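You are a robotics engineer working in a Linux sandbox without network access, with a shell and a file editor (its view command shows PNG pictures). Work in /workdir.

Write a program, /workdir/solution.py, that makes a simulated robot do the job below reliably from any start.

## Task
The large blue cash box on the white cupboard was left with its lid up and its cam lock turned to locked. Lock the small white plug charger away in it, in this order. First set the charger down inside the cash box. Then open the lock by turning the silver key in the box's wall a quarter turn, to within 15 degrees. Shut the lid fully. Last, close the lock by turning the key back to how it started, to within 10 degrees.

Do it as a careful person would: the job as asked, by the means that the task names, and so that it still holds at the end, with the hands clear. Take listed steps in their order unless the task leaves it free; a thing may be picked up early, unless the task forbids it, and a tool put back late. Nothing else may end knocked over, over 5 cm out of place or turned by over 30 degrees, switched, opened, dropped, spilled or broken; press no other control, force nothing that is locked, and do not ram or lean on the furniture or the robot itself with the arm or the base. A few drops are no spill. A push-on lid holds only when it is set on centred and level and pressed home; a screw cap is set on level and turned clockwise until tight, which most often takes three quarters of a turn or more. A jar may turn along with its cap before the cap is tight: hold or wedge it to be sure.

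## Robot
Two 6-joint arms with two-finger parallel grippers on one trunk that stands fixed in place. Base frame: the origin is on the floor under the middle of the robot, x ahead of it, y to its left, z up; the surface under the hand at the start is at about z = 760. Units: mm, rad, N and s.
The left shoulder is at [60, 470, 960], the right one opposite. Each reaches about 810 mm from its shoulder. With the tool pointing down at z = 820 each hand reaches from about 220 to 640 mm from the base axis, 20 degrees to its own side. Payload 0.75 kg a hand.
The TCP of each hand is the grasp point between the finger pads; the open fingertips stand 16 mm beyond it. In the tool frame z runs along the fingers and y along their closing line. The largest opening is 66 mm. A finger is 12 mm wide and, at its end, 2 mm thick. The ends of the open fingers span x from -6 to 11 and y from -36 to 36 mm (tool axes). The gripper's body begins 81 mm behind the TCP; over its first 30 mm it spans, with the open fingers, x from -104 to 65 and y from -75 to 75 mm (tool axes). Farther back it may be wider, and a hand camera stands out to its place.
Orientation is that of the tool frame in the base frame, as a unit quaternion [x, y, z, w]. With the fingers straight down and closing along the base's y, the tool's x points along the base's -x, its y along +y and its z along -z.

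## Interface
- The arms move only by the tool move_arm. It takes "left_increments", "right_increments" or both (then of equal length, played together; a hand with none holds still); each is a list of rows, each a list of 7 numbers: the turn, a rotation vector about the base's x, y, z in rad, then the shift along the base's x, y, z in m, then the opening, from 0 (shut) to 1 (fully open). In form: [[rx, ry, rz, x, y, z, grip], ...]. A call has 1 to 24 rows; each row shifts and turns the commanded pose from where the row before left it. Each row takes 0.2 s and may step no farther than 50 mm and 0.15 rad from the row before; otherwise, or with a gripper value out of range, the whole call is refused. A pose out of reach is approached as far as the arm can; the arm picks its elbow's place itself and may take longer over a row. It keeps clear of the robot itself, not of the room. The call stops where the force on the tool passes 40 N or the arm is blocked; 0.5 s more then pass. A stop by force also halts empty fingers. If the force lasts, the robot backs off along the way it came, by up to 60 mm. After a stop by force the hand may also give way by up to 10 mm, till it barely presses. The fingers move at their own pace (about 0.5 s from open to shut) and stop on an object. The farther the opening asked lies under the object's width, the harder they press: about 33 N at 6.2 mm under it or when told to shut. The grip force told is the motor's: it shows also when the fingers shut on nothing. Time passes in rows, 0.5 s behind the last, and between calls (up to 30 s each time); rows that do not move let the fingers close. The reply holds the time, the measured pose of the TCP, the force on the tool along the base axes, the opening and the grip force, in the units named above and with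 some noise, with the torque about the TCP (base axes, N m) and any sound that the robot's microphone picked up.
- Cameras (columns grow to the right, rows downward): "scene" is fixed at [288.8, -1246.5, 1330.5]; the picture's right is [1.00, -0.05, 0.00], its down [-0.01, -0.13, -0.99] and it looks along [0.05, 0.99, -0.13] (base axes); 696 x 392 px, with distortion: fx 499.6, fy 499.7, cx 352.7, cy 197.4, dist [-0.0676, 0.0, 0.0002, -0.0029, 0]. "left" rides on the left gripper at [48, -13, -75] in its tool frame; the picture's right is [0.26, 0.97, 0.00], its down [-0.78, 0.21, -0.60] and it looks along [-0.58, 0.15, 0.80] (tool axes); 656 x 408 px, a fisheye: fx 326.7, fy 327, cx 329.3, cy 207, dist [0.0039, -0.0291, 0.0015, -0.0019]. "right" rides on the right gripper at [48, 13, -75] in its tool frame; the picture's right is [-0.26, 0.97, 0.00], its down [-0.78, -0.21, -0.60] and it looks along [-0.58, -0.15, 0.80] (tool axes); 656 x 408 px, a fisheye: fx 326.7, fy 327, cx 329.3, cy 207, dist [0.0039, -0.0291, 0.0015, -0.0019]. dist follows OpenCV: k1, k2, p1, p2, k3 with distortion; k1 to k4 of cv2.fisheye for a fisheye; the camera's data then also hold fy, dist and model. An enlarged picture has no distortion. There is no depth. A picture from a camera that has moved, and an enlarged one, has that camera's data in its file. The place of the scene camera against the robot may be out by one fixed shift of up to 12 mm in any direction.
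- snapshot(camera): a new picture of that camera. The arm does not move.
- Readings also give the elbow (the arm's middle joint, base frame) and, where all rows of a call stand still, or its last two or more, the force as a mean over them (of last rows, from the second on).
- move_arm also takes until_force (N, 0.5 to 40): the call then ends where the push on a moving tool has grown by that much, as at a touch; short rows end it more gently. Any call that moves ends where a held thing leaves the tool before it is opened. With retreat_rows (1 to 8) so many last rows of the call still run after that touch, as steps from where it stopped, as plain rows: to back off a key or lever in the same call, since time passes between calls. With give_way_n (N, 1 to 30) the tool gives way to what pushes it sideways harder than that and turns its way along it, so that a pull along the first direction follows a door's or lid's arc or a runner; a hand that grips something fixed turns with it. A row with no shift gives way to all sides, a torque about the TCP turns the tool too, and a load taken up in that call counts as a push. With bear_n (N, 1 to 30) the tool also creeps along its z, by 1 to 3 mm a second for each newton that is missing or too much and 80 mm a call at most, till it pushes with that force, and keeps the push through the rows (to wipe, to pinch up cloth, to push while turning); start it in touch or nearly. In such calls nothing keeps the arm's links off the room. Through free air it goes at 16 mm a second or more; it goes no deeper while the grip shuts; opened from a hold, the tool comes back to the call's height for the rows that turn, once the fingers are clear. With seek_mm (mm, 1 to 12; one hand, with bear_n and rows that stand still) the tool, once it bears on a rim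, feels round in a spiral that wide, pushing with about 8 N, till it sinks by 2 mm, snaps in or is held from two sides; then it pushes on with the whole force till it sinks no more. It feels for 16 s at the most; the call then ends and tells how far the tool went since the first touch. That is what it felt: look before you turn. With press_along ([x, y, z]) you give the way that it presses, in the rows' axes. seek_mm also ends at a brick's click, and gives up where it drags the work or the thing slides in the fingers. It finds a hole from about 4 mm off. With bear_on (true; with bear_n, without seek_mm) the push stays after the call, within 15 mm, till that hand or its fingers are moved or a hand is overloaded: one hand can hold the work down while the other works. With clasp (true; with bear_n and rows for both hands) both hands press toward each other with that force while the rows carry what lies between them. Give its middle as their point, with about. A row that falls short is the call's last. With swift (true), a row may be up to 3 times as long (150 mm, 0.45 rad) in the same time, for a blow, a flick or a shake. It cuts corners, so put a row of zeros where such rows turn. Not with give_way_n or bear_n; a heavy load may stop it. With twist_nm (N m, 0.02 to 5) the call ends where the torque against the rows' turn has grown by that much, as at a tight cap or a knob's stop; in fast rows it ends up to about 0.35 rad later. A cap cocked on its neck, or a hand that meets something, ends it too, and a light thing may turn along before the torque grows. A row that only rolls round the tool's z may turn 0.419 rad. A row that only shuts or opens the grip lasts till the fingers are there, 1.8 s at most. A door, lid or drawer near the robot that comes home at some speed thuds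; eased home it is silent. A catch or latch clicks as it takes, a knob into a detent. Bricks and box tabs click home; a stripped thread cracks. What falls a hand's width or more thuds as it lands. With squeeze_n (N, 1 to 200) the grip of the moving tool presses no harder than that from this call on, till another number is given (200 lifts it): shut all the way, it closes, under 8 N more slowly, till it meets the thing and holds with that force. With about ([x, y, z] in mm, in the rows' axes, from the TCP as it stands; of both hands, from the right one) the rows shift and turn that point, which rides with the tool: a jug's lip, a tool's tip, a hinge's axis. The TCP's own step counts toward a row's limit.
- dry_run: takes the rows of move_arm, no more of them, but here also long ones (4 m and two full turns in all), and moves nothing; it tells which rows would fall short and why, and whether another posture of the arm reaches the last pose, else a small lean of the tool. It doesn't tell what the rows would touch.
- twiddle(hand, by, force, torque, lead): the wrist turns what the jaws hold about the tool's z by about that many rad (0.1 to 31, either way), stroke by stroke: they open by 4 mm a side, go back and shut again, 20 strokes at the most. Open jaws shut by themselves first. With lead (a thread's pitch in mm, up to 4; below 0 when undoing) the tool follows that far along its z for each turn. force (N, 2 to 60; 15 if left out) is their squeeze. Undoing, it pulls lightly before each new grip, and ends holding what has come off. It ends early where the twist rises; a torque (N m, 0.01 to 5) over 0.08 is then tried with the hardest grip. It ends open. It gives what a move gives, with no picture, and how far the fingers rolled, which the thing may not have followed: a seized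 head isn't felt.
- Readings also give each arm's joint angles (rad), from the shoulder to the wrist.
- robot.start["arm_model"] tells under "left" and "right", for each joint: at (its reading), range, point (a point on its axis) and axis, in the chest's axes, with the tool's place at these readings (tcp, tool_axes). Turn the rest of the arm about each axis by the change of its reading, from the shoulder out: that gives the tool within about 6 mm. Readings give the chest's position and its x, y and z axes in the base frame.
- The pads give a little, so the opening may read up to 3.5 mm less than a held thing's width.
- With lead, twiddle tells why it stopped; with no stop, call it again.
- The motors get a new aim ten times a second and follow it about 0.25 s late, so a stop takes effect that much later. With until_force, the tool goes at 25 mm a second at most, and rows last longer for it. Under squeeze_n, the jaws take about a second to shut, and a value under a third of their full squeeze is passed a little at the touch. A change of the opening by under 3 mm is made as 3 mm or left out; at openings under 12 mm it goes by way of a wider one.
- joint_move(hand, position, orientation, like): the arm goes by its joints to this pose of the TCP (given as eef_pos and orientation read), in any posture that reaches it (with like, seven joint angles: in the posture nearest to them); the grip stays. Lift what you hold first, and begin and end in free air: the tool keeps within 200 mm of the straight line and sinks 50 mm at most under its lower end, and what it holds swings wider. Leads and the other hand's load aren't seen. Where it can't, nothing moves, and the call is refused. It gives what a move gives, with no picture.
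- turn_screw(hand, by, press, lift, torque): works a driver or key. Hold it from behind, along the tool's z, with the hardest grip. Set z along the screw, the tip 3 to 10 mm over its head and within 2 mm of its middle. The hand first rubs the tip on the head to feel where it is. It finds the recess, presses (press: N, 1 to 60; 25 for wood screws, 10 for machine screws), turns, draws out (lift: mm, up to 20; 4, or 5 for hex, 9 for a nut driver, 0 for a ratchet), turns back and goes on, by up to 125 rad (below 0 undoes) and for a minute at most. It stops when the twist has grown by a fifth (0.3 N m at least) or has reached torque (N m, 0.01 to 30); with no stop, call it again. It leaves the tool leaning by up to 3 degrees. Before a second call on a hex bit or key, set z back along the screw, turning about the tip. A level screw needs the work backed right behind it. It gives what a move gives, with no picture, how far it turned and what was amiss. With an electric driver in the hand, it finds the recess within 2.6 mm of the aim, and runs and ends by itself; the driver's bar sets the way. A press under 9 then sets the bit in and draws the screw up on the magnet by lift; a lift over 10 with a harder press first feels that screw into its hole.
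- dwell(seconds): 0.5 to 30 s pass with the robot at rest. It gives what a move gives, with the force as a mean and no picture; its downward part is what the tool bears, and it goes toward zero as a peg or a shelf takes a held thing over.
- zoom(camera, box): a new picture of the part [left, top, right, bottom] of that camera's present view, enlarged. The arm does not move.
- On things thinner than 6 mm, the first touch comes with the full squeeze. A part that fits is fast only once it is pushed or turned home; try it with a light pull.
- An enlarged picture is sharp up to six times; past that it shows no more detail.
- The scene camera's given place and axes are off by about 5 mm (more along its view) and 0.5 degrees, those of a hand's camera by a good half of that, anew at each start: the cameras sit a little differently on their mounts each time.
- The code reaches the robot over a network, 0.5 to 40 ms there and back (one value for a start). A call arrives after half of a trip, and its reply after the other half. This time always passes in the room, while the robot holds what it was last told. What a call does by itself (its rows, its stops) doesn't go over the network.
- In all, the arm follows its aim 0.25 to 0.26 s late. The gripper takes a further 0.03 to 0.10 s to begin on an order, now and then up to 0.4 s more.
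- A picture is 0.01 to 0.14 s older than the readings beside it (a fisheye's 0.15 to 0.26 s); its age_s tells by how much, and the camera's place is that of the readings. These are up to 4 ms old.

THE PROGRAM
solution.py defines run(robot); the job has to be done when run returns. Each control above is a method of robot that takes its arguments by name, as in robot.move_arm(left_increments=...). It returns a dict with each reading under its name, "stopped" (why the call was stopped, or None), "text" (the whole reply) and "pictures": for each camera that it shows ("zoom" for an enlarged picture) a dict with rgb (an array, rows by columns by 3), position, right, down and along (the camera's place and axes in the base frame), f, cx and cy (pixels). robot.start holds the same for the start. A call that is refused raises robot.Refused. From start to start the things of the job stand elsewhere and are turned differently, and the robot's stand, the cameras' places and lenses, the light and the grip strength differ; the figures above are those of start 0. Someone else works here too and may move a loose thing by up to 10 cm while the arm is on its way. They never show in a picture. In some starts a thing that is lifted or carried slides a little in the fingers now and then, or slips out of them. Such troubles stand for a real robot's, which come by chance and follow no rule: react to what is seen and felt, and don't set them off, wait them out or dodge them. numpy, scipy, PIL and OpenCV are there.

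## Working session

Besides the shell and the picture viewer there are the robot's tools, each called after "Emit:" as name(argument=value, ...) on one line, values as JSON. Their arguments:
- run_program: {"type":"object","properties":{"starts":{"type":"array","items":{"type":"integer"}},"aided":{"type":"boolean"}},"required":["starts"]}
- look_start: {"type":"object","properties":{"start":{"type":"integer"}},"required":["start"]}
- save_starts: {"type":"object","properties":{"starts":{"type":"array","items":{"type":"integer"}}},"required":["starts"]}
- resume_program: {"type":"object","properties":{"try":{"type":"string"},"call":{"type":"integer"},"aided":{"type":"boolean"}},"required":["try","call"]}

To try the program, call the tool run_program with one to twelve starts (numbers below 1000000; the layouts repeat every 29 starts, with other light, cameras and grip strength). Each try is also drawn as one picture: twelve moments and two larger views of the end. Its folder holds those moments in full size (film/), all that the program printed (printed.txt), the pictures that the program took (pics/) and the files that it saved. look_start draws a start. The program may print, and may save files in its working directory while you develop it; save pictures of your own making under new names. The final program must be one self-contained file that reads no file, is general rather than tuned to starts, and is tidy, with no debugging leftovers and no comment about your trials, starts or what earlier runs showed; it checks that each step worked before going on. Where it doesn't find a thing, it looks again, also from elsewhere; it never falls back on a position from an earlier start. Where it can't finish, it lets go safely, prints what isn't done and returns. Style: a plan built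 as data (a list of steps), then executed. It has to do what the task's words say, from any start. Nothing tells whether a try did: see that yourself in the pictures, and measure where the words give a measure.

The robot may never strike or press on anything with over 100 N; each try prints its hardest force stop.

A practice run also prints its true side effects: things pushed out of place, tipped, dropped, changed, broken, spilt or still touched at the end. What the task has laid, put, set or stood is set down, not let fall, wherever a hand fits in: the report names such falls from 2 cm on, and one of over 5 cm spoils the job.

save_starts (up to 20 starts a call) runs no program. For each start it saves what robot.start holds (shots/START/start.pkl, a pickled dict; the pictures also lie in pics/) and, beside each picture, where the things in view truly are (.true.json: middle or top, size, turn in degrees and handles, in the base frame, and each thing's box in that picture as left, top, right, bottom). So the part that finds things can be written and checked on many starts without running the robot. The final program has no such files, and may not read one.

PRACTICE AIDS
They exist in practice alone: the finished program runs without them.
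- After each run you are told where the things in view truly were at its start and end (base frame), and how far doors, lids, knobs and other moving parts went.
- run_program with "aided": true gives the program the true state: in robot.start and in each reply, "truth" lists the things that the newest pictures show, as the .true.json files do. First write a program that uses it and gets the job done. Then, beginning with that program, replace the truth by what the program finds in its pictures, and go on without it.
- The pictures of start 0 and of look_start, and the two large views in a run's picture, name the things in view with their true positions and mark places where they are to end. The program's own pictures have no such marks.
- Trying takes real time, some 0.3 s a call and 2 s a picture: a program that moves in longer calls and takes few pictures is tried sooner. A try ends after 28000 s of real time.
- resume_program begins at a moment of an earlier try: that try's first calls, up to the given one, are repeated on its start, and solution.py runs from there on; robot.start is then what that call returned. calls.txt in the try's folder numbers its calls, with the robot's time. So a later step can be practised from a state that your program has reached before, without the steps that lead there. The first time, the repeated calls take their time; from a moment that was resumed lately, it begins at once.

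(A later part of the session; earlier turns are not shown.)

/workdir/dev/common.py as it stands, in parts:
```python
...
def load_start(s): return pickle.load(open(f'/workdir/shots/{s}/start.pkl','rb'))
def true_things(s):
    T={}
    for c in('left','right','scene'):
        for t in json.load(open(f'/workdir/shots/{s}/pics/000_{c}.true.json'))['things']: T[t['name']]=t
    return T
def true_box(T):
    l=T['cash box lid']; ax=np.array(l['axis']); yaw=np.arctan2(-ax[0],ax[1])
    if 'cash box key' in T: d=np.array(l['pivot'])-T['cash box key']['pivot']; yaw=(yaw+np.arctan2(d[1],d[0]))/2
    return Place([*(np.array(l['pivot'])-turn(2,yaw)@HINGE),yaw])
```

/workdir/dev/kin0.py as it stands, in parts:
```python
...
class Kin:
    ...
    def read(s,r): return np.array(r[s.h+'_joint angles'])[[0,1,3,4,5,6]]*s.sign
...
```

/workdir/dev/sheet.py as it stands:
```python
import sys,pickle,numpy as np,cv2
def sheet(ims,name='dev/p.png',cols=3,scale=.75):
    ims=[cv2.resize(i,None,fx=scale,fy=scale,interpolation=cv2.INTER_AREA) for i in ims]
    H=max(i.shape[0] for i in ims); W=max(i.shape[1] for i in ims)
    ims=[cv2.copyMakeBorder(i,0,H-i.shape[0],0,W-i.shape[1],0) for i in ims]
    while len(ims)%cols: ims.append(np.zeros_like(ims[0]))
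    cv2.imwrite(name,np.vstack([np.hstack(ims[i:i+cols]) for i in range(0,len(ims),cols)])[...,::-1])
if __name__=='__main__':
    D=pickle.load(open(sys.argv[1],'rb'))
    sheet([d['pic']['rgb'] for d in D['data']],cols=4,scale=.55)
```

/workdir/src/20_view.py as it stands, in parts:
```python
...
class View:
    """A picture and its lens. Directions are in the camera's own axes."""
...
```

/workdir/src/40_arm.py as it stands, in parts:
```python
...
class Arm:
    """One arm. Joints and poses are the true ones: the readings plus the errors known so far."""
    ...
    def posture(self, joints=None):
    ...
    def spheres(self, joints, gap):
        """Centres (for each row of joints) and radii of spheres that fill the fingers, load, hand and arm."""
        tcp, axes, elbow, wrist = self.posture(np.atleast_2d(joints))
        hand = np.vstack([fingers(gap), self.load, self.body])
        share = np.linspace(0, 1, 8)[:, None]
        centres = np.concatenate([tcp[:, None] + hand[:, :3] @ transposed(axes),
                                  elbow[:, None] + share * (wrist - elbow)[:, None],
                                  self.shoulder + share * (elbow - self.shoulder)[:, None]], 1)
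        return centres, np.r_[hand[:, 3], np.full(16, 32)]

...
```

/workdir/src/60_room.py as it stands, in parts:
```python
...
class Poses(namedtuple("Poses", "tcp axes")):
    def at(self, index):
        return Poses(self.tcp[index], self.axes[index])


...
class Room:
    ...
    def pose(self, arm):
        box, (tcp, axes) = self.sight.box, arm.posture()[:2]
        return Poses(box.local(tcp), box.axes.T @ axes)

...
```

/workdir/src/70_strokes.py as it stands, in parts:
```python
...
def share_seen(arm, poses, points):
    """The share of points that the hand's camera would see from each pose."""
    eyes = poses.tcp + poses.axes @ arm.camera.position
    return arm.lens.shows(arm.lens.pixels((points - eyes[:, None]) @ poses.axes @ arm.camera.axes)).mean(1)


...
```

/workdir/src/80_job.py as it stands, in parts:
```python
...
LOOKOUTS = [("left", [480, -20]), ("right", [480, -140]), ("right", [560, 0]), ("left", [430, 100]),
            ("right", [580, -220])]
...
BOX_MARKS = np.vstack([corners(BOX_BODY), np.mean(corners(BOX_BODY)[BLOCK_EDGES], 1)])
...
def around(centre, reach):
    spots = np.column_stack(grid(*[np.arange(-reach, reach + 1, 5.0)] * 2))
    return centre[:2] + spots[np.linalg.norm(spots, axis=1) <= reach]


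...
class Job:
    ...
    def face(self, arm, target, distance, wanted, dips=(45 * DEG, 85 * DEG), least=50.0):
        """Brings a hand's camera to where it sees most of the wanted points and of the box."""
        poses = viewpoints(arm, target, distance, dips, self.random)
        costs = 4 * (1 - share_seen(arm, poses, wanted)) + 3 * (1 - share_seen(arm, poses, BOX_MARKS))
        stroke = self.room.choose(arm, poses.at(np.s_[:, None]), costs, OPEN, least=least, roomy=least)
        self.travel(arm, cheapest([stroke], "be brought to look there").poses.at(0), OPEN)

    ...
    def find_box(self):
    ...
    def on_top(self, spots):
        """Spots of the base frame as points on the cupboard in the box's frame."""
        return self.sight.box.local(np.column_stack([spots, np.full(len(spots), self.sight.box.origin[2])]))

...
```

```bash
cd /workdir; python3 - <<'E'
s=open('/workdir/src/40_arm.py').read()
s=s.replace("self.shoulder + share * (elbow - self.shoulder)[:, None]], 1)","elbow[:, None] + 0.4 * share * (self.shoulder - elbow)[:, None]], 1)")
open('/workdir/src/40_arm.py','w').write(s)
E
cat > dev/t_plan2.py <<'E'
exec(open('/workdir/dev/common.py').read())
class Sim(Fake):
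    def move_arm(s,**k):
        a=s.job.arms[[x for x in k if 'incr' in x][0].split('_')[0]]; rows=np.array(k[a.name+'_increments'])
        assert np.linalg.norm(rows[:,3:6],axis=1).max()<.05 and np.linalg.norm(rows[:,:3],axis=1).max()<.15,rows
        s.rows+=len(rows); return dict(stopped=None)
def simjob(s):
    r=Sim(load_start(s)); r.rows=0; job=r.job=Job(r); T=true_things(s); job.T=T; job.tb=true_box(T)
    for a in job.arms.values():
        def follow(path,speed=150,opening=None,rest=1,a=a,**k):
            a.note=lambda rep: None; Arm.follow(a,path,speed,opening,rest,**k)
            if len(path): a.read=np.reshape(path,(-1,6))[-1]
            a.gap=a.opening; a.aim=a.read
        a.follow=follow
    return job
if __name__=='__main__':
  for s in range(29):
    job=simjob(s); t=time.time(); out=[]
    try:
        def search(arm): 
            job.sight.values[:4]=job.tb.values; out.append((arm.posture().tcp.round(),round(share_seen(arm,job.room.pose(arm).at(None),BOX_MARKS)[0],2))); v=View(job.sight.robot.pics['left']); v.matched=True; return v
        job.sight.search=search; job.find_box()
        for name, spot in LOOKOUTS:
            arm, target = job.arms[name], job.on_top([spot])[0]; w=np.pad(around(target, 130)[::40], [(0, 0), (0, 1)]); r0=job.sight.robot.rows
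            job.face(arm, target, 300, w); p=job.room.pose(arm).at(None); out.append(f"{share_seen(arm,p,w)[0]:.2f}/{share_seen(arm,p,BOX_MARKS)[0]:.2f}/{job.sight.robot.rows-r0}")
    except Failure as e: out.append(e)
    print(s,*out,round(time.time()-t,1))
E
python3 dev/t_plan2.py
```

```text
0 (array([ 337.,  244., 1216.]), np.float64(0.9)) 0.93/0.95/19 0.94/1.00/44 0.93/1.00/7 0.93/1.00/41 0.98/1.00/55 0.2
1 (array([ 404.,  359., 1214.]), np.float64(0.95)) 0.91/1.00/20 0.94/1.00/46 0.94/1.00/7 0.94/0.90/38 0.98/1.00/51 0.2
2 (array([ 338.,  378., 1229.]), np.float64(0.75)) 0.89/1.00/24 0.94/1.00/47 0.89/1.00/11 0.91/0.95/45 0.94/1.00/59 0.3
3 (array([ 495.,  293., 1220.]), np.float64(0.8)) 0.93/0.95/16 0.94/1.00/45 0.96/0.95/25 0.94/0.95/58 0.96/1.00/52 0.2
4 (array([ 432.,  383., 1213.]), np.float64(0.75)) 0.93/0.95/21 0.94/1.00/45 0.93/0.95/7 0.93/0.95/39 0.96/1.00/52 0.2
5 (array([ 313.,  339., 1220.]), np.float64(0.85)) 0.91/0.95/23 0.94/1.00/48 0.91/1.00/12 1.00/0.95/45 0.96/1.00/53 0.2
6 (array([ 308.,  416., 1225.]), np.float64(0.7)) 0.91/0.85/28 0.93/1.00/48 0.91/1.00/9 0.89/0.90/43 0.96/1.00/55 0.4
7 (array([ 345.,  387., 1230.]), np.float64(0.8)) 0.87/1.00/23 0.96/1.00/68 0.87/1.00/17 0.91/0.95/45 0.93/1.00/55 0.2
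8 (array([ 424.,  405., 1227.]), np.float64(0.75)) 0.91/1.00/23 0.94/1.00/44 0.94/0.95/8 0.93/0.95/39 0.96/1.00/58 0.2
9 (array([ 429.,  325., 1214.]), np.float64(0.75)) 0.93/1.00/16 0.94/1.00/42 0.93/1.00/12 0.93/1.00/43 1.00/1.00/56 0.2
10 (array([ 295.,  326., 1247.]), np.float64(0.95)) 0.93/0.95/21 0.94/1.00/48 0.91/0.95/9 0.93/0.90/35 0.98/1.00/49 0.6
11 (array([ 338.,  262., 1217.]), np.float64(0.8)) 0.93/0.95/17 0.94/1.00/42 0.91/1.00/8 0.94/0.95/44 0.96/1.00/55 0.2
12 (array([ 480.,  354., 1215.]), np.float64(0.65)) 0.94/0.95/21 0.94/1.00/43 0.93/1.00/11 0.93/1.00/41 0.94/1.00/51 0.2
13 (array([ 292.,  362., 1218.]), np.float64(1.0)) 0.93/1.00/24 0.98/1.00/60 0.94/0.95/10 0.94/0.95/57 0.98/1.00/58 0.3
14 (array([ 388.,  363., 1213.]), np.float64(0.8)) 0.91/0.95/22 0.93/1.00/48 0.94/1.00/7 0.94/0.90/40 0.96/1.00/53 0.2
15 (array([ 379.,  335., 1219.]), np.float64(0.9)) 0.93/0.95/20 0.94/1.00/44 0.93/1.00/7 0.94/0.90/41 0.94/1.00/37 0.2
16 (array([ 469.,  310., 1215.]), np.float64(0.65)) 0.93/0.95/18 0.94/1.00/42 0.93/1.00/7 0.91/0.95/35 0.96/1.00/48 0.2
17 (array([ 375.,  265., 1220.]), np.float64(0.8)) 0.93/1.00/17 0.94/1.00/42 0.94/1.00/9 0.94/0.95/36 0.96/1.00/52 0.2
18 (array([ 373.,  334., 1233.]), np.float64(0.85)) 0.87/1.00/20 0.93/1.00/48 0.94/0.95/7 0.94/0.90/44 0.98/1.00/56 0.2
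19 (array([ 345.,  375., 1223.]), np.float64(0.85)) 0.93/0.95/24 0.93/1.00/45 0.91/1.00/9 0.93/1.00/46 0.94/1.00/55 0.2
20 (array([ 522.,  277., 1218.]), np.float64(0.8)) 0.91/1.00/15 0.94/1.00/42 0.93/1.00/7 0.91/1.00/36 0.96/1.00/48 0.2
21 (array([ 434.,  217., 1215.]), np.float64(0.7)) 0.93/1.00/16 0.94/1.00/45 0.93/1.00/7 0.93/1.00/42 0.98/1.00/57 0.2
22 (array([ 268.,  361., 1278.]), np.float64(0.85)) 0.94/0.85/25 0.91/1.00/45 0.89/1.00/10 0.91/1.00/45 0.96/1.00/56 0.2
23 (array([ 374.,  319., 1220.]), np.float64(0.85)) 0.94/1.00/20 0.94/1.00/45 0.89/1.00/12 0.94/0.95/47 0.96/1.00/59 0.2
24 (array([ 442.,  288., 1222.]), np.float64(0.55)) 0.93/1.00/19 0.94/1.00/43 0.89/1.00/10 0.98/0.95/44 0.96/1.00/53 0.2
25 (array([ 315.,  378., 1219.]), np.float64(0.85)) 0.89/0.85/24 0.91/1.00/44 0.85/1.00/8 0.93/0.90/40 0.91/1.00/48 0.3
26 (array([ 334.,  218., 1219.]), np.float64(0.85)) 0.93/1.00/17 0.94/1.00/44 0.91/1.00/9 0.96/0.95/46 0.96/1.00/55 0.2
27 (array([ 480.,  284., 1213.]), np.float64(0.55)) 0.93/0.95/17 0.94/1.00/42 0.93/0.95/7 0.93/0.95/39 0.98/1.00/52 0.2
28 (array([ 405.,  327., 1221.]), np.float64(0.65)) 0.87/1.00/20 0.96/1.00/65 0.93/0.95/13 0.93/1.00/48 0.93/1.00/44 0.2
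```

```bash
cd /workdir && ls . src dev && cat src/00_head.py src/10_geometry.py src/20_view.py src/30_box.py src/35_charger.py
```

```text
.:
dev
pics
runs
shots
solution.py
src
start0

dev:
build.sh
ch.pkl
common.py
grip.png
gripview.py
hook.py
kin0.py
lib0.py
meas.pkl
mounts.pkl
ov0.png
ov1.png
ov2.png
ov3.png
ov4.png
overview.py
p.png
plan0.py
plotj.py
sheet.py
t_blue.py
t_box1.py
t_bundle.py
t_cal.py
t_ch0.py
t_ch1.py
t_err.py
t_meas.py
t_plan.py
t_plan2.py
t_play.py
t_replay.py
t_scene.py
t_tip0.py
t_tip1.py
t_tip2.py
tips.py
x1.py

src:
00_head.py
10_geometry.py
20_view.py
30_box.py
35_charger.py
40_arm.py
50_sight.py
60_room.py
70_strokes.py
80_job.py
"""Lock the plug charger away in the cash box.

The box is found by fitting its outline to the blue area of a picture, the charger by matching
its edges. The arms truly stand some degrees from where they are read, so each hand picture also
tells where that hand is, and every contact is approached by looking and correcting.
Units are mm, rad and N.
"""
import functools
import itertools
from collections import namedtuple

import cv2
import numpy as np
from scipy.ndimage import map_coordinates
from scipy.optimize import minimize
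from scipy.spatial.transform import Rotation

DEG = np.pi / 180
X, Y, Z = np.eye(3)

CUPBOARD_HEIGHT = 900.0  # roughly; the pictures tell it better

# The box's frame: origin under its middle, x from the key to the hinge, z up.
BOX_BODY = ([-90, -125, 0], [90, 125, 70])
BOX_ROUNDING = 1.5
HINGE = np.array([91.0, 0, 72])
LID_PLATE = ([-186, -126.4, -1], [-1.3, 126.4, 6.6])  # of the shut lid, from the hinge
LID_UP = 85 * DEG
KEY_SEAT = np.array([-90.0, 0, 50])  # where the key's axis leaves the wall
KEY_BOSS = (9.0, 3.0)  # radius and height
KEY_BOW = ([-33, -1.5, -12], [-9, 1.5, 12])  # of the locked key, from its seat

# The charger's frame: origin in the middle of its body, x towards the prongs.
CHARGER_SIZE = np.array([45.0, 36, 24])
CHARGER_BULK = ([-22.5, -18, -12], [40, 18, 12])  # with the prongs
CHARGER_ROUNDING = 3.5
PRONGS = np.array([[[25, side, 0], [39, side, 0]] for side in (-9.5, 9.5)])
PRONG_RADIUS = 1.8


class Failure(Exception):
    """A step cannot be done."""


# ---------------------------------------------------------------- geometry

def unit(v):
    v = np.asarray(v, float)
    return v / np.linalg.norm(v, axis=-1, keepdims=True)


def turn(axis, angle):
    """Rotation matrices about the x, y or z axis (0, 1, 2), for any array of angles."""
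    angle = np.asarray(angle, float)
    j, k = (axis + 1) % 3, (axis + 2) % 3
    m = np.zeros(angle.shape + (3, 3))
    m[..., axis, axis] = 1
    m[..., j, j] = m[..., k, k] = np.cos(angle)
    m[..., k, j], m[..., j, k] = np.sin(angle), -np.sin(angle)
    return m


def rotation(vector):
    return Rotation.from_rotvec(vector).as_matrix()


def transposed(m):
    return np.swapaxes(m, -1, -2)


def tool_axes(z, y):
    """Tool orientations with the fingers along z that close as nearly along y as they can."""
    z, y = np.broadcast_arrays(unit(z), y)
    x = unit(np.cross(y, z))
    return np.stack([x, np.cross(z, x), z], -1)


def heading(azimuth, dip):
    """Directions at an azimuth that point below the level by dip."""
    azimuth, dip = np.broadcast_arrays(azimuth, dip)
    return np.stack([np.cos(azimuth) * np.cos(dip), np.sin(azimuth) * np.cos(dip), -np.sin(dip)], -1)


def grid(*axes):
    """All combinations of the values of the axes, one flat array for each axis."""
    return [a.ravel() for a in np.meshgrid(*axes, indexing="ij")]


def corners(block, rounding=0.0):
    """The eight corners of a block (low, high), drawn in by the radius of its edges."""
    low, high = np.add(block[0], rounding), np.subtract(block[1], rounding)
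    return np.array(list(itertools.product(*zip(low, high))))


BLOCK_EDGES = np.array([(a, a | bit) for bit in (1, 2, 4) for a in range(8) if not a & bit])


def block_distance(points, block):
    """Signed distance of points from a block (low, high)."""
    d = np.maximum(np.subtract(block[0], points), np.subtract(points, block[1]))
    return np.linalg.norm(np.maximum(d, 0), axis=-1) + np.minimum(d.max(-1), 0)


def outline_edges(vertices, eye):
    """Those edges of a convex block that bound it as seen from eye, all running the same way round."""
    v = vertices - eye
    side = unit(np.cross(v[BLOCK_EDGES[:, 0]], v[BLOCK_EDGES[:, 1]])) @ v.T
    return np.vstack([BLOCK_EDGES[side.max(1) < 1e-6], BLOCK_EDGES[side.min(1) > -1e-6, ::-1]])


def edge_planes(a, b, rounding):
    """Outward normals of the planes through the eye (the origin) that graze rounded edges a-b."""
    along = unit(b - a)
    foot = a - along * (a * along).sum(-1, keepdims=True)
    return unit(unit(np.cross(a, b)) - rounding * foot / (foot * foot).sum(-1, keepdims=True))


class Place:
    """Where an upright thing stands: x, y, z and its turn about the vertical."""

    def __init__(self, values):
        self.values = np.array(values, float)
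        self.origin, self.yaw = self.values[:3], self.values[3]
        self.axes = turn(2, self.yaw)

    def world(self, points):
        return np.asarray(points, float) @ self.axes.T + self.origin

    def local(self, points):
        return (points - self.origin) @ self.axes



def best(score, centre, spans, count, rounds):
    """The values that score highest on grids that get finer round by round, and their score.

    score takes rows of values and the share of the first grid's spacing that the present one has.
    """
    steps = np.column_stack(grid(*[np.linspace(-1, 1, count)] * len(spans))) * spans
    for fineness in (2.5 / (count - 1)) ** np.arange(rounds):
        values = centre + fineness * steps
        scores = score(values, fineness)
        centre = values[scores.argmax()]
    return centre, scores.max()

# ---------------------------------------------------------------- pictures

Eye = namedtuple("Eye", "position axes")  # a camera's place; axes: right, down, along as columns


class View:
    """A picture and its lens. Directions are in the camera's own axes."""

    def __init__(self, picture):
        self.rgb = cv2.GaussianBlur(np.float32(picture["rgb"]), (0, 0), 0.8)
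        self.size = np.array(self.rgb.shape[1::-1])
        self.eye = Eye(np.array(picture["position"], float),
                       unit([picture[name] for name in ("right", "down", "along")]).T)
        self.focal = np.array([picture["f"], picture.get("fy", picture["f"])], float)
        self.centre = np.array([picture["cx"], picture["cy"]], float)
        self.fisheye = picture.get("model") == "fisheye"
        self.dist = np.array(picture.get("dist", np.zeros(5)), float)
        self.matched = False  # whether the box was found in it
        self.clear = np.zeros(self.rgb.shape[:2], bool)  # where the room is to be seen
        self.clear[4:-4, 4:-4] = True
        if self.fisheye:
            v, u = np.indices(self.clear.shape)
            self.clear &= np.hypot(u - self.centre[0], v - self.centre[1]) < 0.97 * self.focal[0]

    def hide(self, centres, radii):
        """Marks what lies behind spheres as not to be seen."""
        mask = np.uint8(self.clear)
        around = np.linspace(0, 2 * np.pi, 12, endpoint=False)[:, None]
        for centre, radius in zip(centres, radii):
            if centre[2] > 0:
                across = unit(np.cross(centre, Y))
                ring = np.cos(around) * across + np.sin(around) * unit(np.cross(centre, across))
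                cv2.fillConvexPoly(mask, np.int32(self.pixels(centre + radius * ring)), 0)
        self.clear = mask > 0

    def pixels(self, directions):
        x, y, z = np.moveaxis(np.asarray(directions, float), -1, 0)
        if self.fisheye:
            r = np.hypot(x, y) + 1e-9
            angle = np.minimum(np.arctan2(r, z), 1.5)
            scale = angle * np.polyval([*self.dist[::-1], 1], angle ** 2) / r
            return np.stack([x * scale, y * scale], -1) * self.focal + self.centre
        k1, k2, p1, p2, k3 = self.dist
        x, y = x / np.maximum(z, 1e-3), y / np.maximum(z, 1e-3)
        r2 = np.minimum(x * x + y * y, 1.5)
        scale = np.polyval([k3, k2, k1, 1], r2)
        bent = [x * scale + 2 * p1 * x * y + p2 * (r2 + 2 * x * x),
                y * scale + 2 * p2 * x * y + p1 * (r2 + 2 * y * y)]
        return np.stack(bent, -1) * self.focal + self.centre

    def rays(self, pixels):
        matrix = np.array([[self.focal[0], 0, self.centre[0]], [0, self.focal[1], self.centre[1]], Z])
        undo = cv2.fisheye.undistortPoints if self.fisheye else cv2.undistortPoints
        flat = undo(np.array(pixels, float).reshape(-1, 1, 2), matrix, self.dist).reshape(-1, 2)
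        return unit(np.column_stack([flat, np.ones(len(flat))]))

    def project(self, points, eye=None):
        eye = eye or self.eye
        return self.pixels((points - eye.position) @ eye.axes)

    def on_level(self, pixel, height, eye):
        """The point at that height which a pixel shows."""
        ray = eye.axes @ self.rays(pixel)[0]
        return eye.position + ray * (height - eye.position[2]) / ray[2]

    def shows(self, pixels):
        return sample(self.clear, pixels, order=0)

    def probes(self):
        """Rays through a coarse net of the pixels that show the room, and the blue patch of each (or 0)."""
        v, u = 4 * np.array(np.nonzero(self.clear[::4, ::4]))
        return self.rays(np.column_stack([u, v])), cv2.connectedComponents(np.uint8(self.blue))[1][v, u]

    def blue(self):
        """Mask of the box's paint."""
        r, g, b = np.moveaxis(self.rgb, -1, 0)
        blueness = (b - 0.75 * g - 0.25 * r) / (r + g + b + 25)
        return blueness > max(np.median(blueness[blueness < 0.08]), -0.025) + 0.058

    def blue_patches(self):
        """The middle pixels of the larger blue patches, the largest first."""
        _, _, sizes, middles = cv2.connectedComponentsWithStats(np.uint8(self.blue))
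        areas = sizes[:, cv2.CC_STAT_AREA]
        return [middles[i] for i in np.argsort(-areas) if i and areas[i] > 300]


def sample(image, pixels, order=1):
    """Values of an image at any array of pixels (column, row); zero outside."""
    if image.ndim == 3:
        return np.stack([sample(image[..., c], pixels, order) for c in range(image.shape[2])], -1)
    return map_coordinates(image, [pixels[..., 1], pixels[..., 0]], order=order)


def colour_steps(view, pixels, normals, offsets):
    """Size of the change of colour across a line, at offsets (pixels) along each normal."""
    spots = pixels[:, None] + offsets[:, None] * normals[:, None]
    return np.linalg.norm(sample(view.rgb, spots + 0.7 * normals[:, None])
                          - sample(view.rgb, spots - 0.7 * normals[:, None]), axis=-1)


def blue_border(view):
    """Rays to the border of the blue area, and for each the direction that leads out of it."""
    mask = cv2.morphologyEx(np.uint8(view.blue), cv2.MORPH_OPEN, np.ones((3, 3), np.uint8))
    contours = [c[::2, 0] for c in cv2.findContours(mask, cv2.RETR_LIST, cv2.CHAIN_APPROX_NONE)[0]
                if len(c) > 30]
    pixels = np.vstack(contours + [np.zeros((1, 2))]).astype(float)
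    pixels = pixels[view.shows(pixels)]
    if len(pixels) < 20:
        return np.zeros((0, 3)), np.zeros((0, 3))
    slope = np.dstack(np.gradient(cv2.GaussianBlur(np.float32(mask), (0, 0), 1.5))[::-1])
    normals = unit(-sample(slope, pixels) + 1e-9)
    offsets = np.arange(-1.5, 3.6, 0.25)
    pixels += normals * offsets[colour_steps(view, pixels, normals, offsets).argmax(1), None]
    rays = view.rays(pixels)
    along = view.rays(pixels + normals[:, ::-1] * [-1, 1]) - rays
    return rays, unit(np.cross(along, rays))


# ---------------------------------------------------------------- the box in a picture

BoxFit = namedtuple("BoxFit", "values covariance support agreement")


def box_blocks(lid):
    """Corners of the body and of the lid at that angle, in the box's frame."""
    return corners(BOX_BODY, BOX_ROUNDING), corners(LID_PLATE, BOX_ROUNDING) @ turn(1, lid).T + HINGE


def seen_from(eye, box):
    """The eye in the frame of a box."""
    return Eye(box.local(eye.position), box.axes.T @ eye.axes)


def box_cover(rays, eye, lid):
    """Which of the rays meet the box; the eye is in the box's frame."""
    cover = np.zeros(len(rays), bool)
    for block in box_blocks(lid):
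        a, b = (block - eye.position)[outline_edges(block, eye.position).T]
        cover |= (rays @ (edge_planes(a, b, BOX_ROUNDING) @ eye.axes).T < 0).all(1)
    return cover


def box_agreement(view, eye, lid, stride=1):
    """Overlap, from 0 to 1, of the box as it would look with the blue patches that it touches."""
    rays, patches = (values[::stride] for values in view.probes)
    cover = box_cover(rays, eye, lid)
    blue = np.isin(patches, patches[cover & (patches > 0)])
    return (cover & blue).sum() / max((cover | blue).sum(), 1)


def fit_box(view, model, prior, covariance, guess):
    """Fits the box's outline to the blue border.

    model(values) gives the eye in the box's frame and the lid's angle; prior and covariance are
    what is known of the values. Support is the number of border points that lie on the outline.
    """
    rays, outward = blue_border(view)
    if not len(rays):
        return BoxFit(prior, covariance, 0, 0.0)
    focal, stiffness = view.focal[0], np.linalg.inv(covariance)
    nudges = np.diag(np.sqrt(np.diag(covariance))) * 1e-4
    values = np.array(guess, float)

    def edges_at(v, edges):
        eye, lid = model(v)
        return ((np.vstack(box_blocks(lid)) - eye.position) @ eye.axes)[edges.T]

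    for width in [*np.geomspace(40, 1.5, 12), 1.5, 1.5]:
        eye, lid = model(values)
        edges = np.vstack([outline_edges(block, eye.position) + 8 * i
                           for i, block in enumerate(box_blocks(lid))])
        a, b = edges_at(values, edges)
        planes = edge_planes(a, b, BOX_ROUNDING)
        beyond = np.maximum(rays @ unit(np.cross(a, planes)).T, rays @ unit(np.cross(planes, b)).T)
        miss = focal * np.hypot(rays @ planes.T, np.maximum(beyond, 0))
        miss[outward @ planes.T < 0.85] = np.inf
        edge = miss.argmin(1)
        weight = np.maximum(1 - (miss.min(1) / (2 * width)) ** 2, 0) ** 2
        weight /= (width / 1.5) ** 2 * (1 + np.bincount(edge, weight, len(edges))[edge] / 15)
        offset = focal * (rays * planes[edge]).sum(1)
        slopes = np.column_stack([
            (focal * (rays * edge_planes(*edges_at(values + n, edges), BOX_ROUNDING)[edge]).sum(1) - offset)
            / n.sum() for n in nudges])
        information = 2 * slopes.T * weight @ slopes + stiffness
        values -= np.linalg.solve(information, 2 * slopes.T * weight @ offset + stiffness @ (values - prior))
    support = int((miss.min(1) < 2).sum())
    return BoxFit(values, np.linalg.inv(information), support, box_agreement(view, *model(values)))



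# ---------------------------------------------------------------- the charger in a picture

Charger = namedtuple("Charger", "centre axes score")
RESTS = (np.eye(3), turn(0, np.pi / 2), turn(1, -np.pi / 2))  # flat, on its side, prongs up


def edge_field(view, blur):
    """Edges as complex numbers: the angle is twice that of the edge, the size rises to 1 with its contrast."""
    down, right = np.gradient(np.log(cv2.GaussianBlur(view.rgb.mean(2), (0, 0), 0.7) + 20))
    slope = down - 1j * right
    field = view.clear * slope ** 2 / (np.abs(slope) ** 2 + 0.008 ** 2)
    return cv2.GaussianBlur(field.real, (0, 0), blur) + 1j * cv2.GaussianBlur(field.imag, (0, 0), blur)


def edge_evidence(field, starts, ends, shift, weights):
    """How well lines between pixels (complex), shifted to their left, run along edges: -1 to 1 for each row."""
    along = (ends - starts) / (np.abs(ends - starts) + 1e-9)
    spots = (starts - 1j * shift * along)[..., None] + np.linspace(0.1, 0.9, 5) * (ends - starts)[..., None]
    rows, columns = (np.clip(np.rint(c).astype(int), 0, n - 1) for c, n in zip((spots.imag, spots.real), field.shape))
    agreement = (field[rows, columns].mean(-1) * along.conj() ** 2).real
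    weights = weights * np.abs(ends - starts)
    return (agreement * weights).sum(-1) / (weights.sum(-1) + 1e-9)


def charger_evidence(view, field, centres, axes):
    """How well the outline of the charger's body and prongs lies on edges, for rows of poses."""
    core = corners((-CHARGER_SIZE / 2, CHARGER_SIZE / 2), CHARGER_ROUNDING)
    points = centres[:, None] + np.vstack([core, *PRONGS]) @ transposed(axes)
    pixels = view.project(points) @ [1, 1j]
    starts, ends = pixels[:, BLOCK_EDGES[:, 0]], pixels[:, BLOCK_EDGES[:, 1]]
    side = ((pixels[:, None, :8] - starts[..., None]) * (ends - starts).conj()[..., None]).imag
    outline = (side.min(-1) > -3) * 1 - (side.max(-1) < 3)
    scale = view.focal[0] / np.linalg.norm(centres - view.eye.position, axis=1, keepdims=True)
    shift = np.hstack([outline * CHARGER_ROUNDING, np.tile([PRONG_RADIUS, -PRONG_RADIUS], (len(centres), 2))])
    return edge_evidence(field, np.hstack([starts, pixels[:, [8, 8, 10, 10]]]),
                         np.hstack([ends, pixels[:, [9, 9, 11, 11]]]), scale * shift, shift != 0)


def match_charger(view, spots, level, rests=RESTS):
    """The best fit of the charger, lying at that level near one of the spots (x, y), or None."""
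    pixels = view.project(np.column_stack([spots, np.full(len(spots), level + 12)]))
    colours = sample(cv2.blur(view.rgb, (7, 7)), pixels)
    white = (colours.min(1) > 60) & (colours.min(1) > 0.75 * colours.max(1))
    coarse, fine = edge_field(view, 2.5), edge_field(view, 0.8)
    spots = spots[view.shows(pixels) & white]
    if not len(spots):
        return None
    found = []
    for rest in rests:
        def poses(values):
            height = level + np.abs(rest[2]) @ CHARGER_SIZE / 2
            return np.column_stack([values[:, :2], np.full(len(values), height)]), turn(2, values[:, 2]) @ rest

        index, yaw = grid(np.arange(len(spots)), np.arange(0, 360, 15) * DEG)
        guesses = np.column_stack([spots[index], yaw])
        scores = np.concatenate([charger_evidence(view, coarse, *poses(part))
                                 for part in np.array_split(guesses, 1 + len(guesses) // 5000)])
        for guess in guesses[np.argsort(-scores)[:12]]:
            values, score = best(lambda v, _: charger_evidence(view, fine, *poses(v)), guess, [5, 5, 0.2], 7, 2)
            centres, axes = poses(values[None])
            found.append(Charger(centres[0], axes[0], score))
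    return max(found, key=lambda charger: charger.score)
```

```bash
cd /workdir && cat src/40_arm.py src/50_sight.py
```

```text
# ---------------------------------------------------------------- the arms

UPPER_ARM, FOREARM, HAND = np.array([60.0, 0, 300]), 300.0, 199.9
FLANGE = np.array([[0, 0, 1.0], [0, 1, 0], [-1, 0, 0]])  # the tool's axes in those of the last joint
JOINT_LIMITS = np.array([[-3, -1.75, 0.28, -3, 0.2, -3], [3, 1.19, 3, 3, 2.15, 3]])
OPEN = 66.0
TIP = 16.4  # how far the fingers reach beyond the TCP
LEFT_CAMERA = Eye(np.array([48.1, -12.7, -74.85]),
                  unit([[0.256, 0.9667, 0], [-0.7755, 0.2055, -0.597], [-0.5772, 0.1527, 0.8022]]).T)
FINGER_OUTLINE = np.array([[12, 11.7, -4.6], [8.6, 0, TIP], [-1.8, 0, TIP], [-9.3, 2, -4.6]])
FINGER_SECTIONS = np.array([  # z; from and to in x; from and to in y, counted from the pad
    [-70, -20, 22, 6, 26], [-50, -27, 29, 4, 26], [-35, -22, 22, 3, 23], [-12, -13, 15, 1, 15],
    [0, -8, 12, 0.5, 9.5], [TIP, -2, 9, 0, 1.5]])

Posture = namedtuple("Posture", "tcp axes elbow wrist")


def finger_spheres():
    """Spheres (x, y, z, radius) that fill one finger, with its pad at y = 0."""
    spheres, z = [], TIP - 1.5
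    while z > -70:
        x0, x1, y0, y1 = (np.interp(z, FINGER_SECTIONS[:, 0], c) for c in FINGER_SECTIONS.T[1:])
        radius = max(1.5, (y1 - y0) / 2)
        spheres += [[x, (y0 + y1) / 2, z, radius] for x in np.linspace(x0 + radius, x1 - radius, 3)]
        z -= 1.5 * radius
    return np.array(spheres)


FINGER = finger_spheres()
GRIPPER_BODY = np.array(
    [[x, y, -93, 12.5] for x in (-9, 10) for y in np.linspace(-63, 63, 7)]
    + [[x, y, z, 1] for x in (-19, 21) for y in (-74, 74) for z in (-82, -105)]
    + [[-5, 0, -118, 29], [0, 0, -150, 30], [0, 0, -185, 32], [-85, 0, -118, 27], [-50, 0, -120, 17],
       [54, -13, -77, 15], [33, -13, -84, 10]])


def fingers(gap):
    one = FINGER + [0, gap / 2, 0, 0]
    return np.vstack([one, one * [1, -1, 1, 1]])


class Stopped(Failure):
    """A move was cut short."""


class Arm:
    """One arm. Joints and poses are the true ones: the readings plus the errors known so far."""

    def __init__(self, robot, name):
        self.robot, self.name = robot, name
        self.side = 1 if name == "left" else -1
        self.signs = np.array([-1, 1, 1, -1, 1, -1]) if name == "left" else np.ones(6)
        self.shoulder = np.array([60.0, 470 * self.side, 960])
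        mirror = np.array([1, self.side, 1])
        self.camera = Eye(LEFT_CAMERA.position * mirror, LEFT_CAMERA.axes * mirror[:, None] * [self.side, 1, 1])
        self.body = GRIPPER_BODY * [*mirror, 1]
        self.load = np.zeros((0, 4))  # spheres of what the hand holds
        self.errors = np.zeros(6)
        self.note(robot.start)
        self.home, self.aim, self.slack, self.opening = self.read, self.read, np.zeros(6), OPEN
        self.camera_score = 0.15
        self.lens = View(robot.start["pictures"][name])  # tells what the camera sees past the open fingers
        self.calibrate_camera(self.lens)
        self.mask(self.lens)

    def note(self, reply):
        self.read = np.array(reply[self.name + "_joint angles"])[[0, 1, 3, 4, 5, 6]] * self.signs
        self.gap = reply[self.name + "_finger_gap"]

    @property
    def joints(self):
        return self.read + self.errors

    def posture(self, joints=None):
        q = np.moveaxis(self.joints if joints is None else np.asarray(joints), -1, 0)
        upper = turn(2, q[0]) @ turn(1, q[1])
        fore = upper @ turn(1, q[2] - np.pi / 2)
        hand = fore @ turn(0, q[3]) @ turn(1, q[4]) @ turn(0, q[5])
        elbow = self.shoulder + upper @ UPPER_ARM
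        wrist = elbow + FOREARM * fore[..., 0]
        return Posture(wrist + HAND * hand[..., 0], hand @ FLANGE, elbow, wrist)

    def solve(self, tcp, axes):
        """Joints for poses of the tool; nan where one is out of reach."""
        x, y, z = np.moveaxis(tcp - HAND * axes[..., 2] - self.shoulder, -1, 0)
        span, upper = np.sqrt(x * x + y * y + z * z), np.linalg.norm(UPPER_ARM)
        crook = np.arctan2(UPPER_ARM[0], UPPER_ARM[2])
        with np.errstate(invalid="ignore"):
            rise = np.arccos((upper ** 2 + span ** 2 - FOREARM ** 2) / (2 * upper * span))
            elbow = np.arccos((span ** 2 - upper ** 2 - FOREARM ** 2) / (2 * upper * FOREARM)) + crook
        waist, shoulder = np.arctan2(y, x), np.arccos(z / span) - rise - crook
        m = transposed(turn(2, waist) @ turn(1, shoulder + elbow - np.pi / 2)) @ axes @ FLANGE.T
        return np.stack([waist, shoulder, elbow, np.arctan2(m[..., 1, 0], -m[..., 2, 0]),
                         np.arccos(np.clip(m[..., 0, 0], -1, 1)), np.arctan2(m[..., 0, 1], m[..., 0, 2])], -1)

    def leeway(self, joints):
        """How far joints are from their limits; negative where they are out of reach."""
        read = joints - self.errors
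        return np.nan_to_num(np.minimum(read - JOINT_LIMITS[0], JOINT_LIMITS[1] - read), nan=-1)

    def eye(self, joints):
        tcp, axes = self.posture(joints)[:2]
        return Eye(tcp + axes @ self.camera.position, axes @ self.camera.axes)

    def mask(self, view):
        """Hides the fingers and what they hold in a view of this hand's camera."""
        hand = np.vstack([fingers(self.gap), self.load])
        view.hide((hand[:, :3] - self.camera.position) @ self.camera.axes, 1.25 * hand[:, 3] + 1.5)

    def spheres(self, joints, gap):
        """Centres (for each row of joints) and radii of spheres that fill the fingers, load, hand and arm."""
        tcp, axes, elbow, wrist = self.posture(np.atleast_2d(joints))
        hand = np.vstack([fingers(gap), self.load, self.body])
        share = np.linspace(0, 1, 8)[:, None]
        centres = np.concatenate([tcp[:, None] + hand[:, :3] @ transposed(axes),
                                  elbow[:, None] + share * (wrist - elbow)[:, None],
                                  elbow[:, None] + 0.4 * share * (self.shoulder - elbow)[:, None]], 1)
        return centres, np.r_[hand[:, 3], np.full(16, 32)]

    def calibrate_camera(self, view):
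        """Finds where the camera sits from the dark outline of the open fingertips, if this view shows it best."""
        share = np.linspace(0.12, 0.88, 7)[:, None, None]
        along = np.diff(FINGER_OUTLINE, axis=0)
        points = (FINGER_OUTLINE[:-1] + share * along).reshape(-1, 3) + Y * OPEN / 2
        ahead = points + 0.1 * np.tile(unit(along), (len(share), 1))
        points, ahead = np.vstack([points, ahead * [1, -1, 1]]), np.vstack([ahead, points * [1, -1, 1]])
        outward = unit(view.project(ahead, self.camera) - view.project(points, self.camera))[:, ::-1] * [-1, 1]
        directions, grey = (points - self.camera.position) @ self.camera.axes, view.rgb.mean(2)

        def contrast(shifts, fineness):
            pixels, reach = view.pixels(directions - shifts[:, None]), max(0.8, 3 * fineness) * outward
            return np.tanh((sample(grey, pixels + reach) - sample(grey, pixels - reach)) / 40).mean(1)

        shift, score = best(contrast, np.zeros(3), [7, 7, 12], 11, 3)
        if score > self.camera_score + 0.05:
            self.camera = Eye(self.camera.position + self.camera.axes @ shift, self.camera.axes)
            self.camera_score = score

    def play(self, joints):
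        """Half of the way by which each joint's aim has to turn back before the joint follows."""
        reach = np.linalg.norm((self.posture(joints).wrist - self.shoulder)[:2])
        return np.array([0.003, 0.008 + 2e-5 * reach, 0.005, 0.003, 0.003, 0.003])

    def follow(self, path, speed=150.0, opening=None, rest=1, **limits):
        """Moves through rows of joints at a speed in mm/s and then stands for some rows."""
        self.opening = self.opening if opening is None else opening
        here, aims = self.joints, [self.aim]
        for there in np.reshape(path, (-1, 6)):
            slack = np.where(np.abs(there - here) > 0.002, np.sign(there - here), self.slack)
            take_up = (slack - self.slack) * self.play(here)
            if np.abs(take_up).max() > 0.012:
                aims.append(aims[-1] + take_up)
                take_up = 0
            line = aims[-1] + np.linspace(0, 1, 21)[:, None] * (there - here + take_up)
            steps = 20 * np.linalg.norm(self.increments(line).reshape(-1, 2, 3), axis=2).max(0)
            count = np.ceil(max(steps[1] * 1000, steps[0] * 300, np.abs(there - here).max() * 250, 1) / (0.2 * speed))
            aims += list(np.linspace(line[0], line[-1], int(count) + 1)[1:])
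            here, self.slack = there, slack
        aims += aims[-1:] * rest
        rows = np.column_stack([self.increments(np.array(aims)), np.full(len(aims) - 1, self.opening / OPEN)])
        for first in range(0, len(rows), 24):
            reply = self.robot.move_arm(**{self.name + "_increments": rows[first:first + 24].tolist()}, **limits)
            self.note(reply)
            if reply["stopped"]:
                self.aim, self.slack = self.read, np.zeros(6)
                raise Stopped(f"the {self.name} arm was stopped ({reply['stopped']})")
        self.aim = aims[-1]

    def increments(self, aims):
        tcp, axes = self.posture(aims)[:2]
        turns = Rotation.from_matrix(axes[1:] @ transposed(axes[:-1])).as_rotvec()
        return np.hstack([turns, np.diff(tcp, axis=0) / 1000])

    def grip(self, opening, **limits):
        self.follow([], opening=opening, rest=3, **limits)


# ---------------------------------------------------------------- what the cameras tell

class Sight:
    """The joint estimate of the box, its lid and the arms' joint errors. Each hand picture refines it."""

    BOX, LID = slice(0, 4), slice(4, 5)
    JOINTS = {"left": slice(5, 11), "right": slice(11, 17)}
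    JOINT_SPREAD = [0.02, 0.012, 0.012, 0.045, 0.03, 0.04]

    def __init__(self, robot, arms):
        self.robot, self.arms = robot, arms
        self.values = np.r_[0, 0, CUPBOARD_HEIGHT, 0, LID_UP, np.zeros(12)]
        self.covariance = np.diag(np.r_[200, 200, 20, 2, 0.04, self.JOINT_SPREAD * 2] ** 2)
        self.random = np.random.default_rng(0)

    @property
    def box(self):
        return Place(self.values[self.BOX])

    @property
    def lid(self):
        return self.values[self.LID][0]

    def doubt(self, part, spread):
        """Allows for a change of a part of the values by about that much."""
        index = np.arange(len(self.values))[part]
        self.covariance[index, index] += np.square(spread)

    def blue_places(self):
        """Rough places of the larger blue patches in the scene camera's picture, the largest first."""
        view = View(self.robot.snapshot(camera="scene")["pictures"]["scene"])
        return [view.on_level(pixel, self.box.origin[2] + 70, view.eye) for pixel in view.blue_patches()]

    def eye(self, arm, values):
        return seen_from(arm.eye(arm.read + values[self.JOINTS[arm.name]]), Place(values[self.BOX]))

    def view(self, arm):
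        """A new picture of an arm's camera, with its eye in the box's frame."""
        view = View(self.robot.snapshot(camera=arm.name)["pictures"][arm.name])
        if arm.gap > OPEN - 1:
            arm.calibrate_camera(view)
        arm.mask(view)
        view.eye = self.eye(arm, self.values)
        self.doubt(self.JOINTS[arm.name], 0.003)
        return view

    def match(self, arm, view, guesses):
        """Fits the box in a view from each guess of the values and adopts the best fit, if it is good."""
        fits = []
        for guess in guesses:
            fit = fit_box(view, lambda v: (self.eye(arm, v), v[self.LID][0]), self.values, self.covariance, guess)
            change = fit.values - self.values
            if fit.support > 100 and fit.agreement > 0.88 and change @ np.linalg.solve(self.covariance, change) < 40:
                fits.append(fit)
                if fit.agreement > 0.95:
                    break
        if fits:
            self.values, self.covariance = max(fits, key=lambda f: f.agreement)[:2]
            for each in self.arms:
                each.errors = self.values[self.JOINTS[each.name]]
            view.eye = self.eye(arm, self.values)
        view.matched = bool(fits)
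        return view

    def look(self, arm):
        """Takes a picture and refines the estimate if the box is seen where it can be."""
        view = self.view(arm)
        others = self.random.multivariate_normal(self.values, self.covariance, 6)
        return self.match(arm, view, [self.values, *others])

    def search(self, arm):
        """Takes a picture and looks for the box, turned any way, about its largest blue patch."""
        view, guesses, eye, height = self.view(arm), [], arm.eye(arm.joints), self.box.origin[2]
        for pixel in view.blue_patches()[:1]:
            self.values[:2] = view.on_level(pixel, height + 70, eye)[:2]
            for yaw in np.arange(-180, 180, 15) * DEG:
                def overlap(spots, _):
                    eyes = (seen_from(eye, Place([*spot, height, yaw])) for spot in spots)
                    return np.array([box_agreement(view, each, self.lid, 6) for each in eyes])

                spot, score = best(overlap, self.values[:2], [100, 100], 5, 3)
                guesses.append((score, *spot, height, yaw))
        return self.match(arm, view, [np.r_[g[1:], self.values[4:]] for g in sorted(guesses, reverse=True)[:8]])
```

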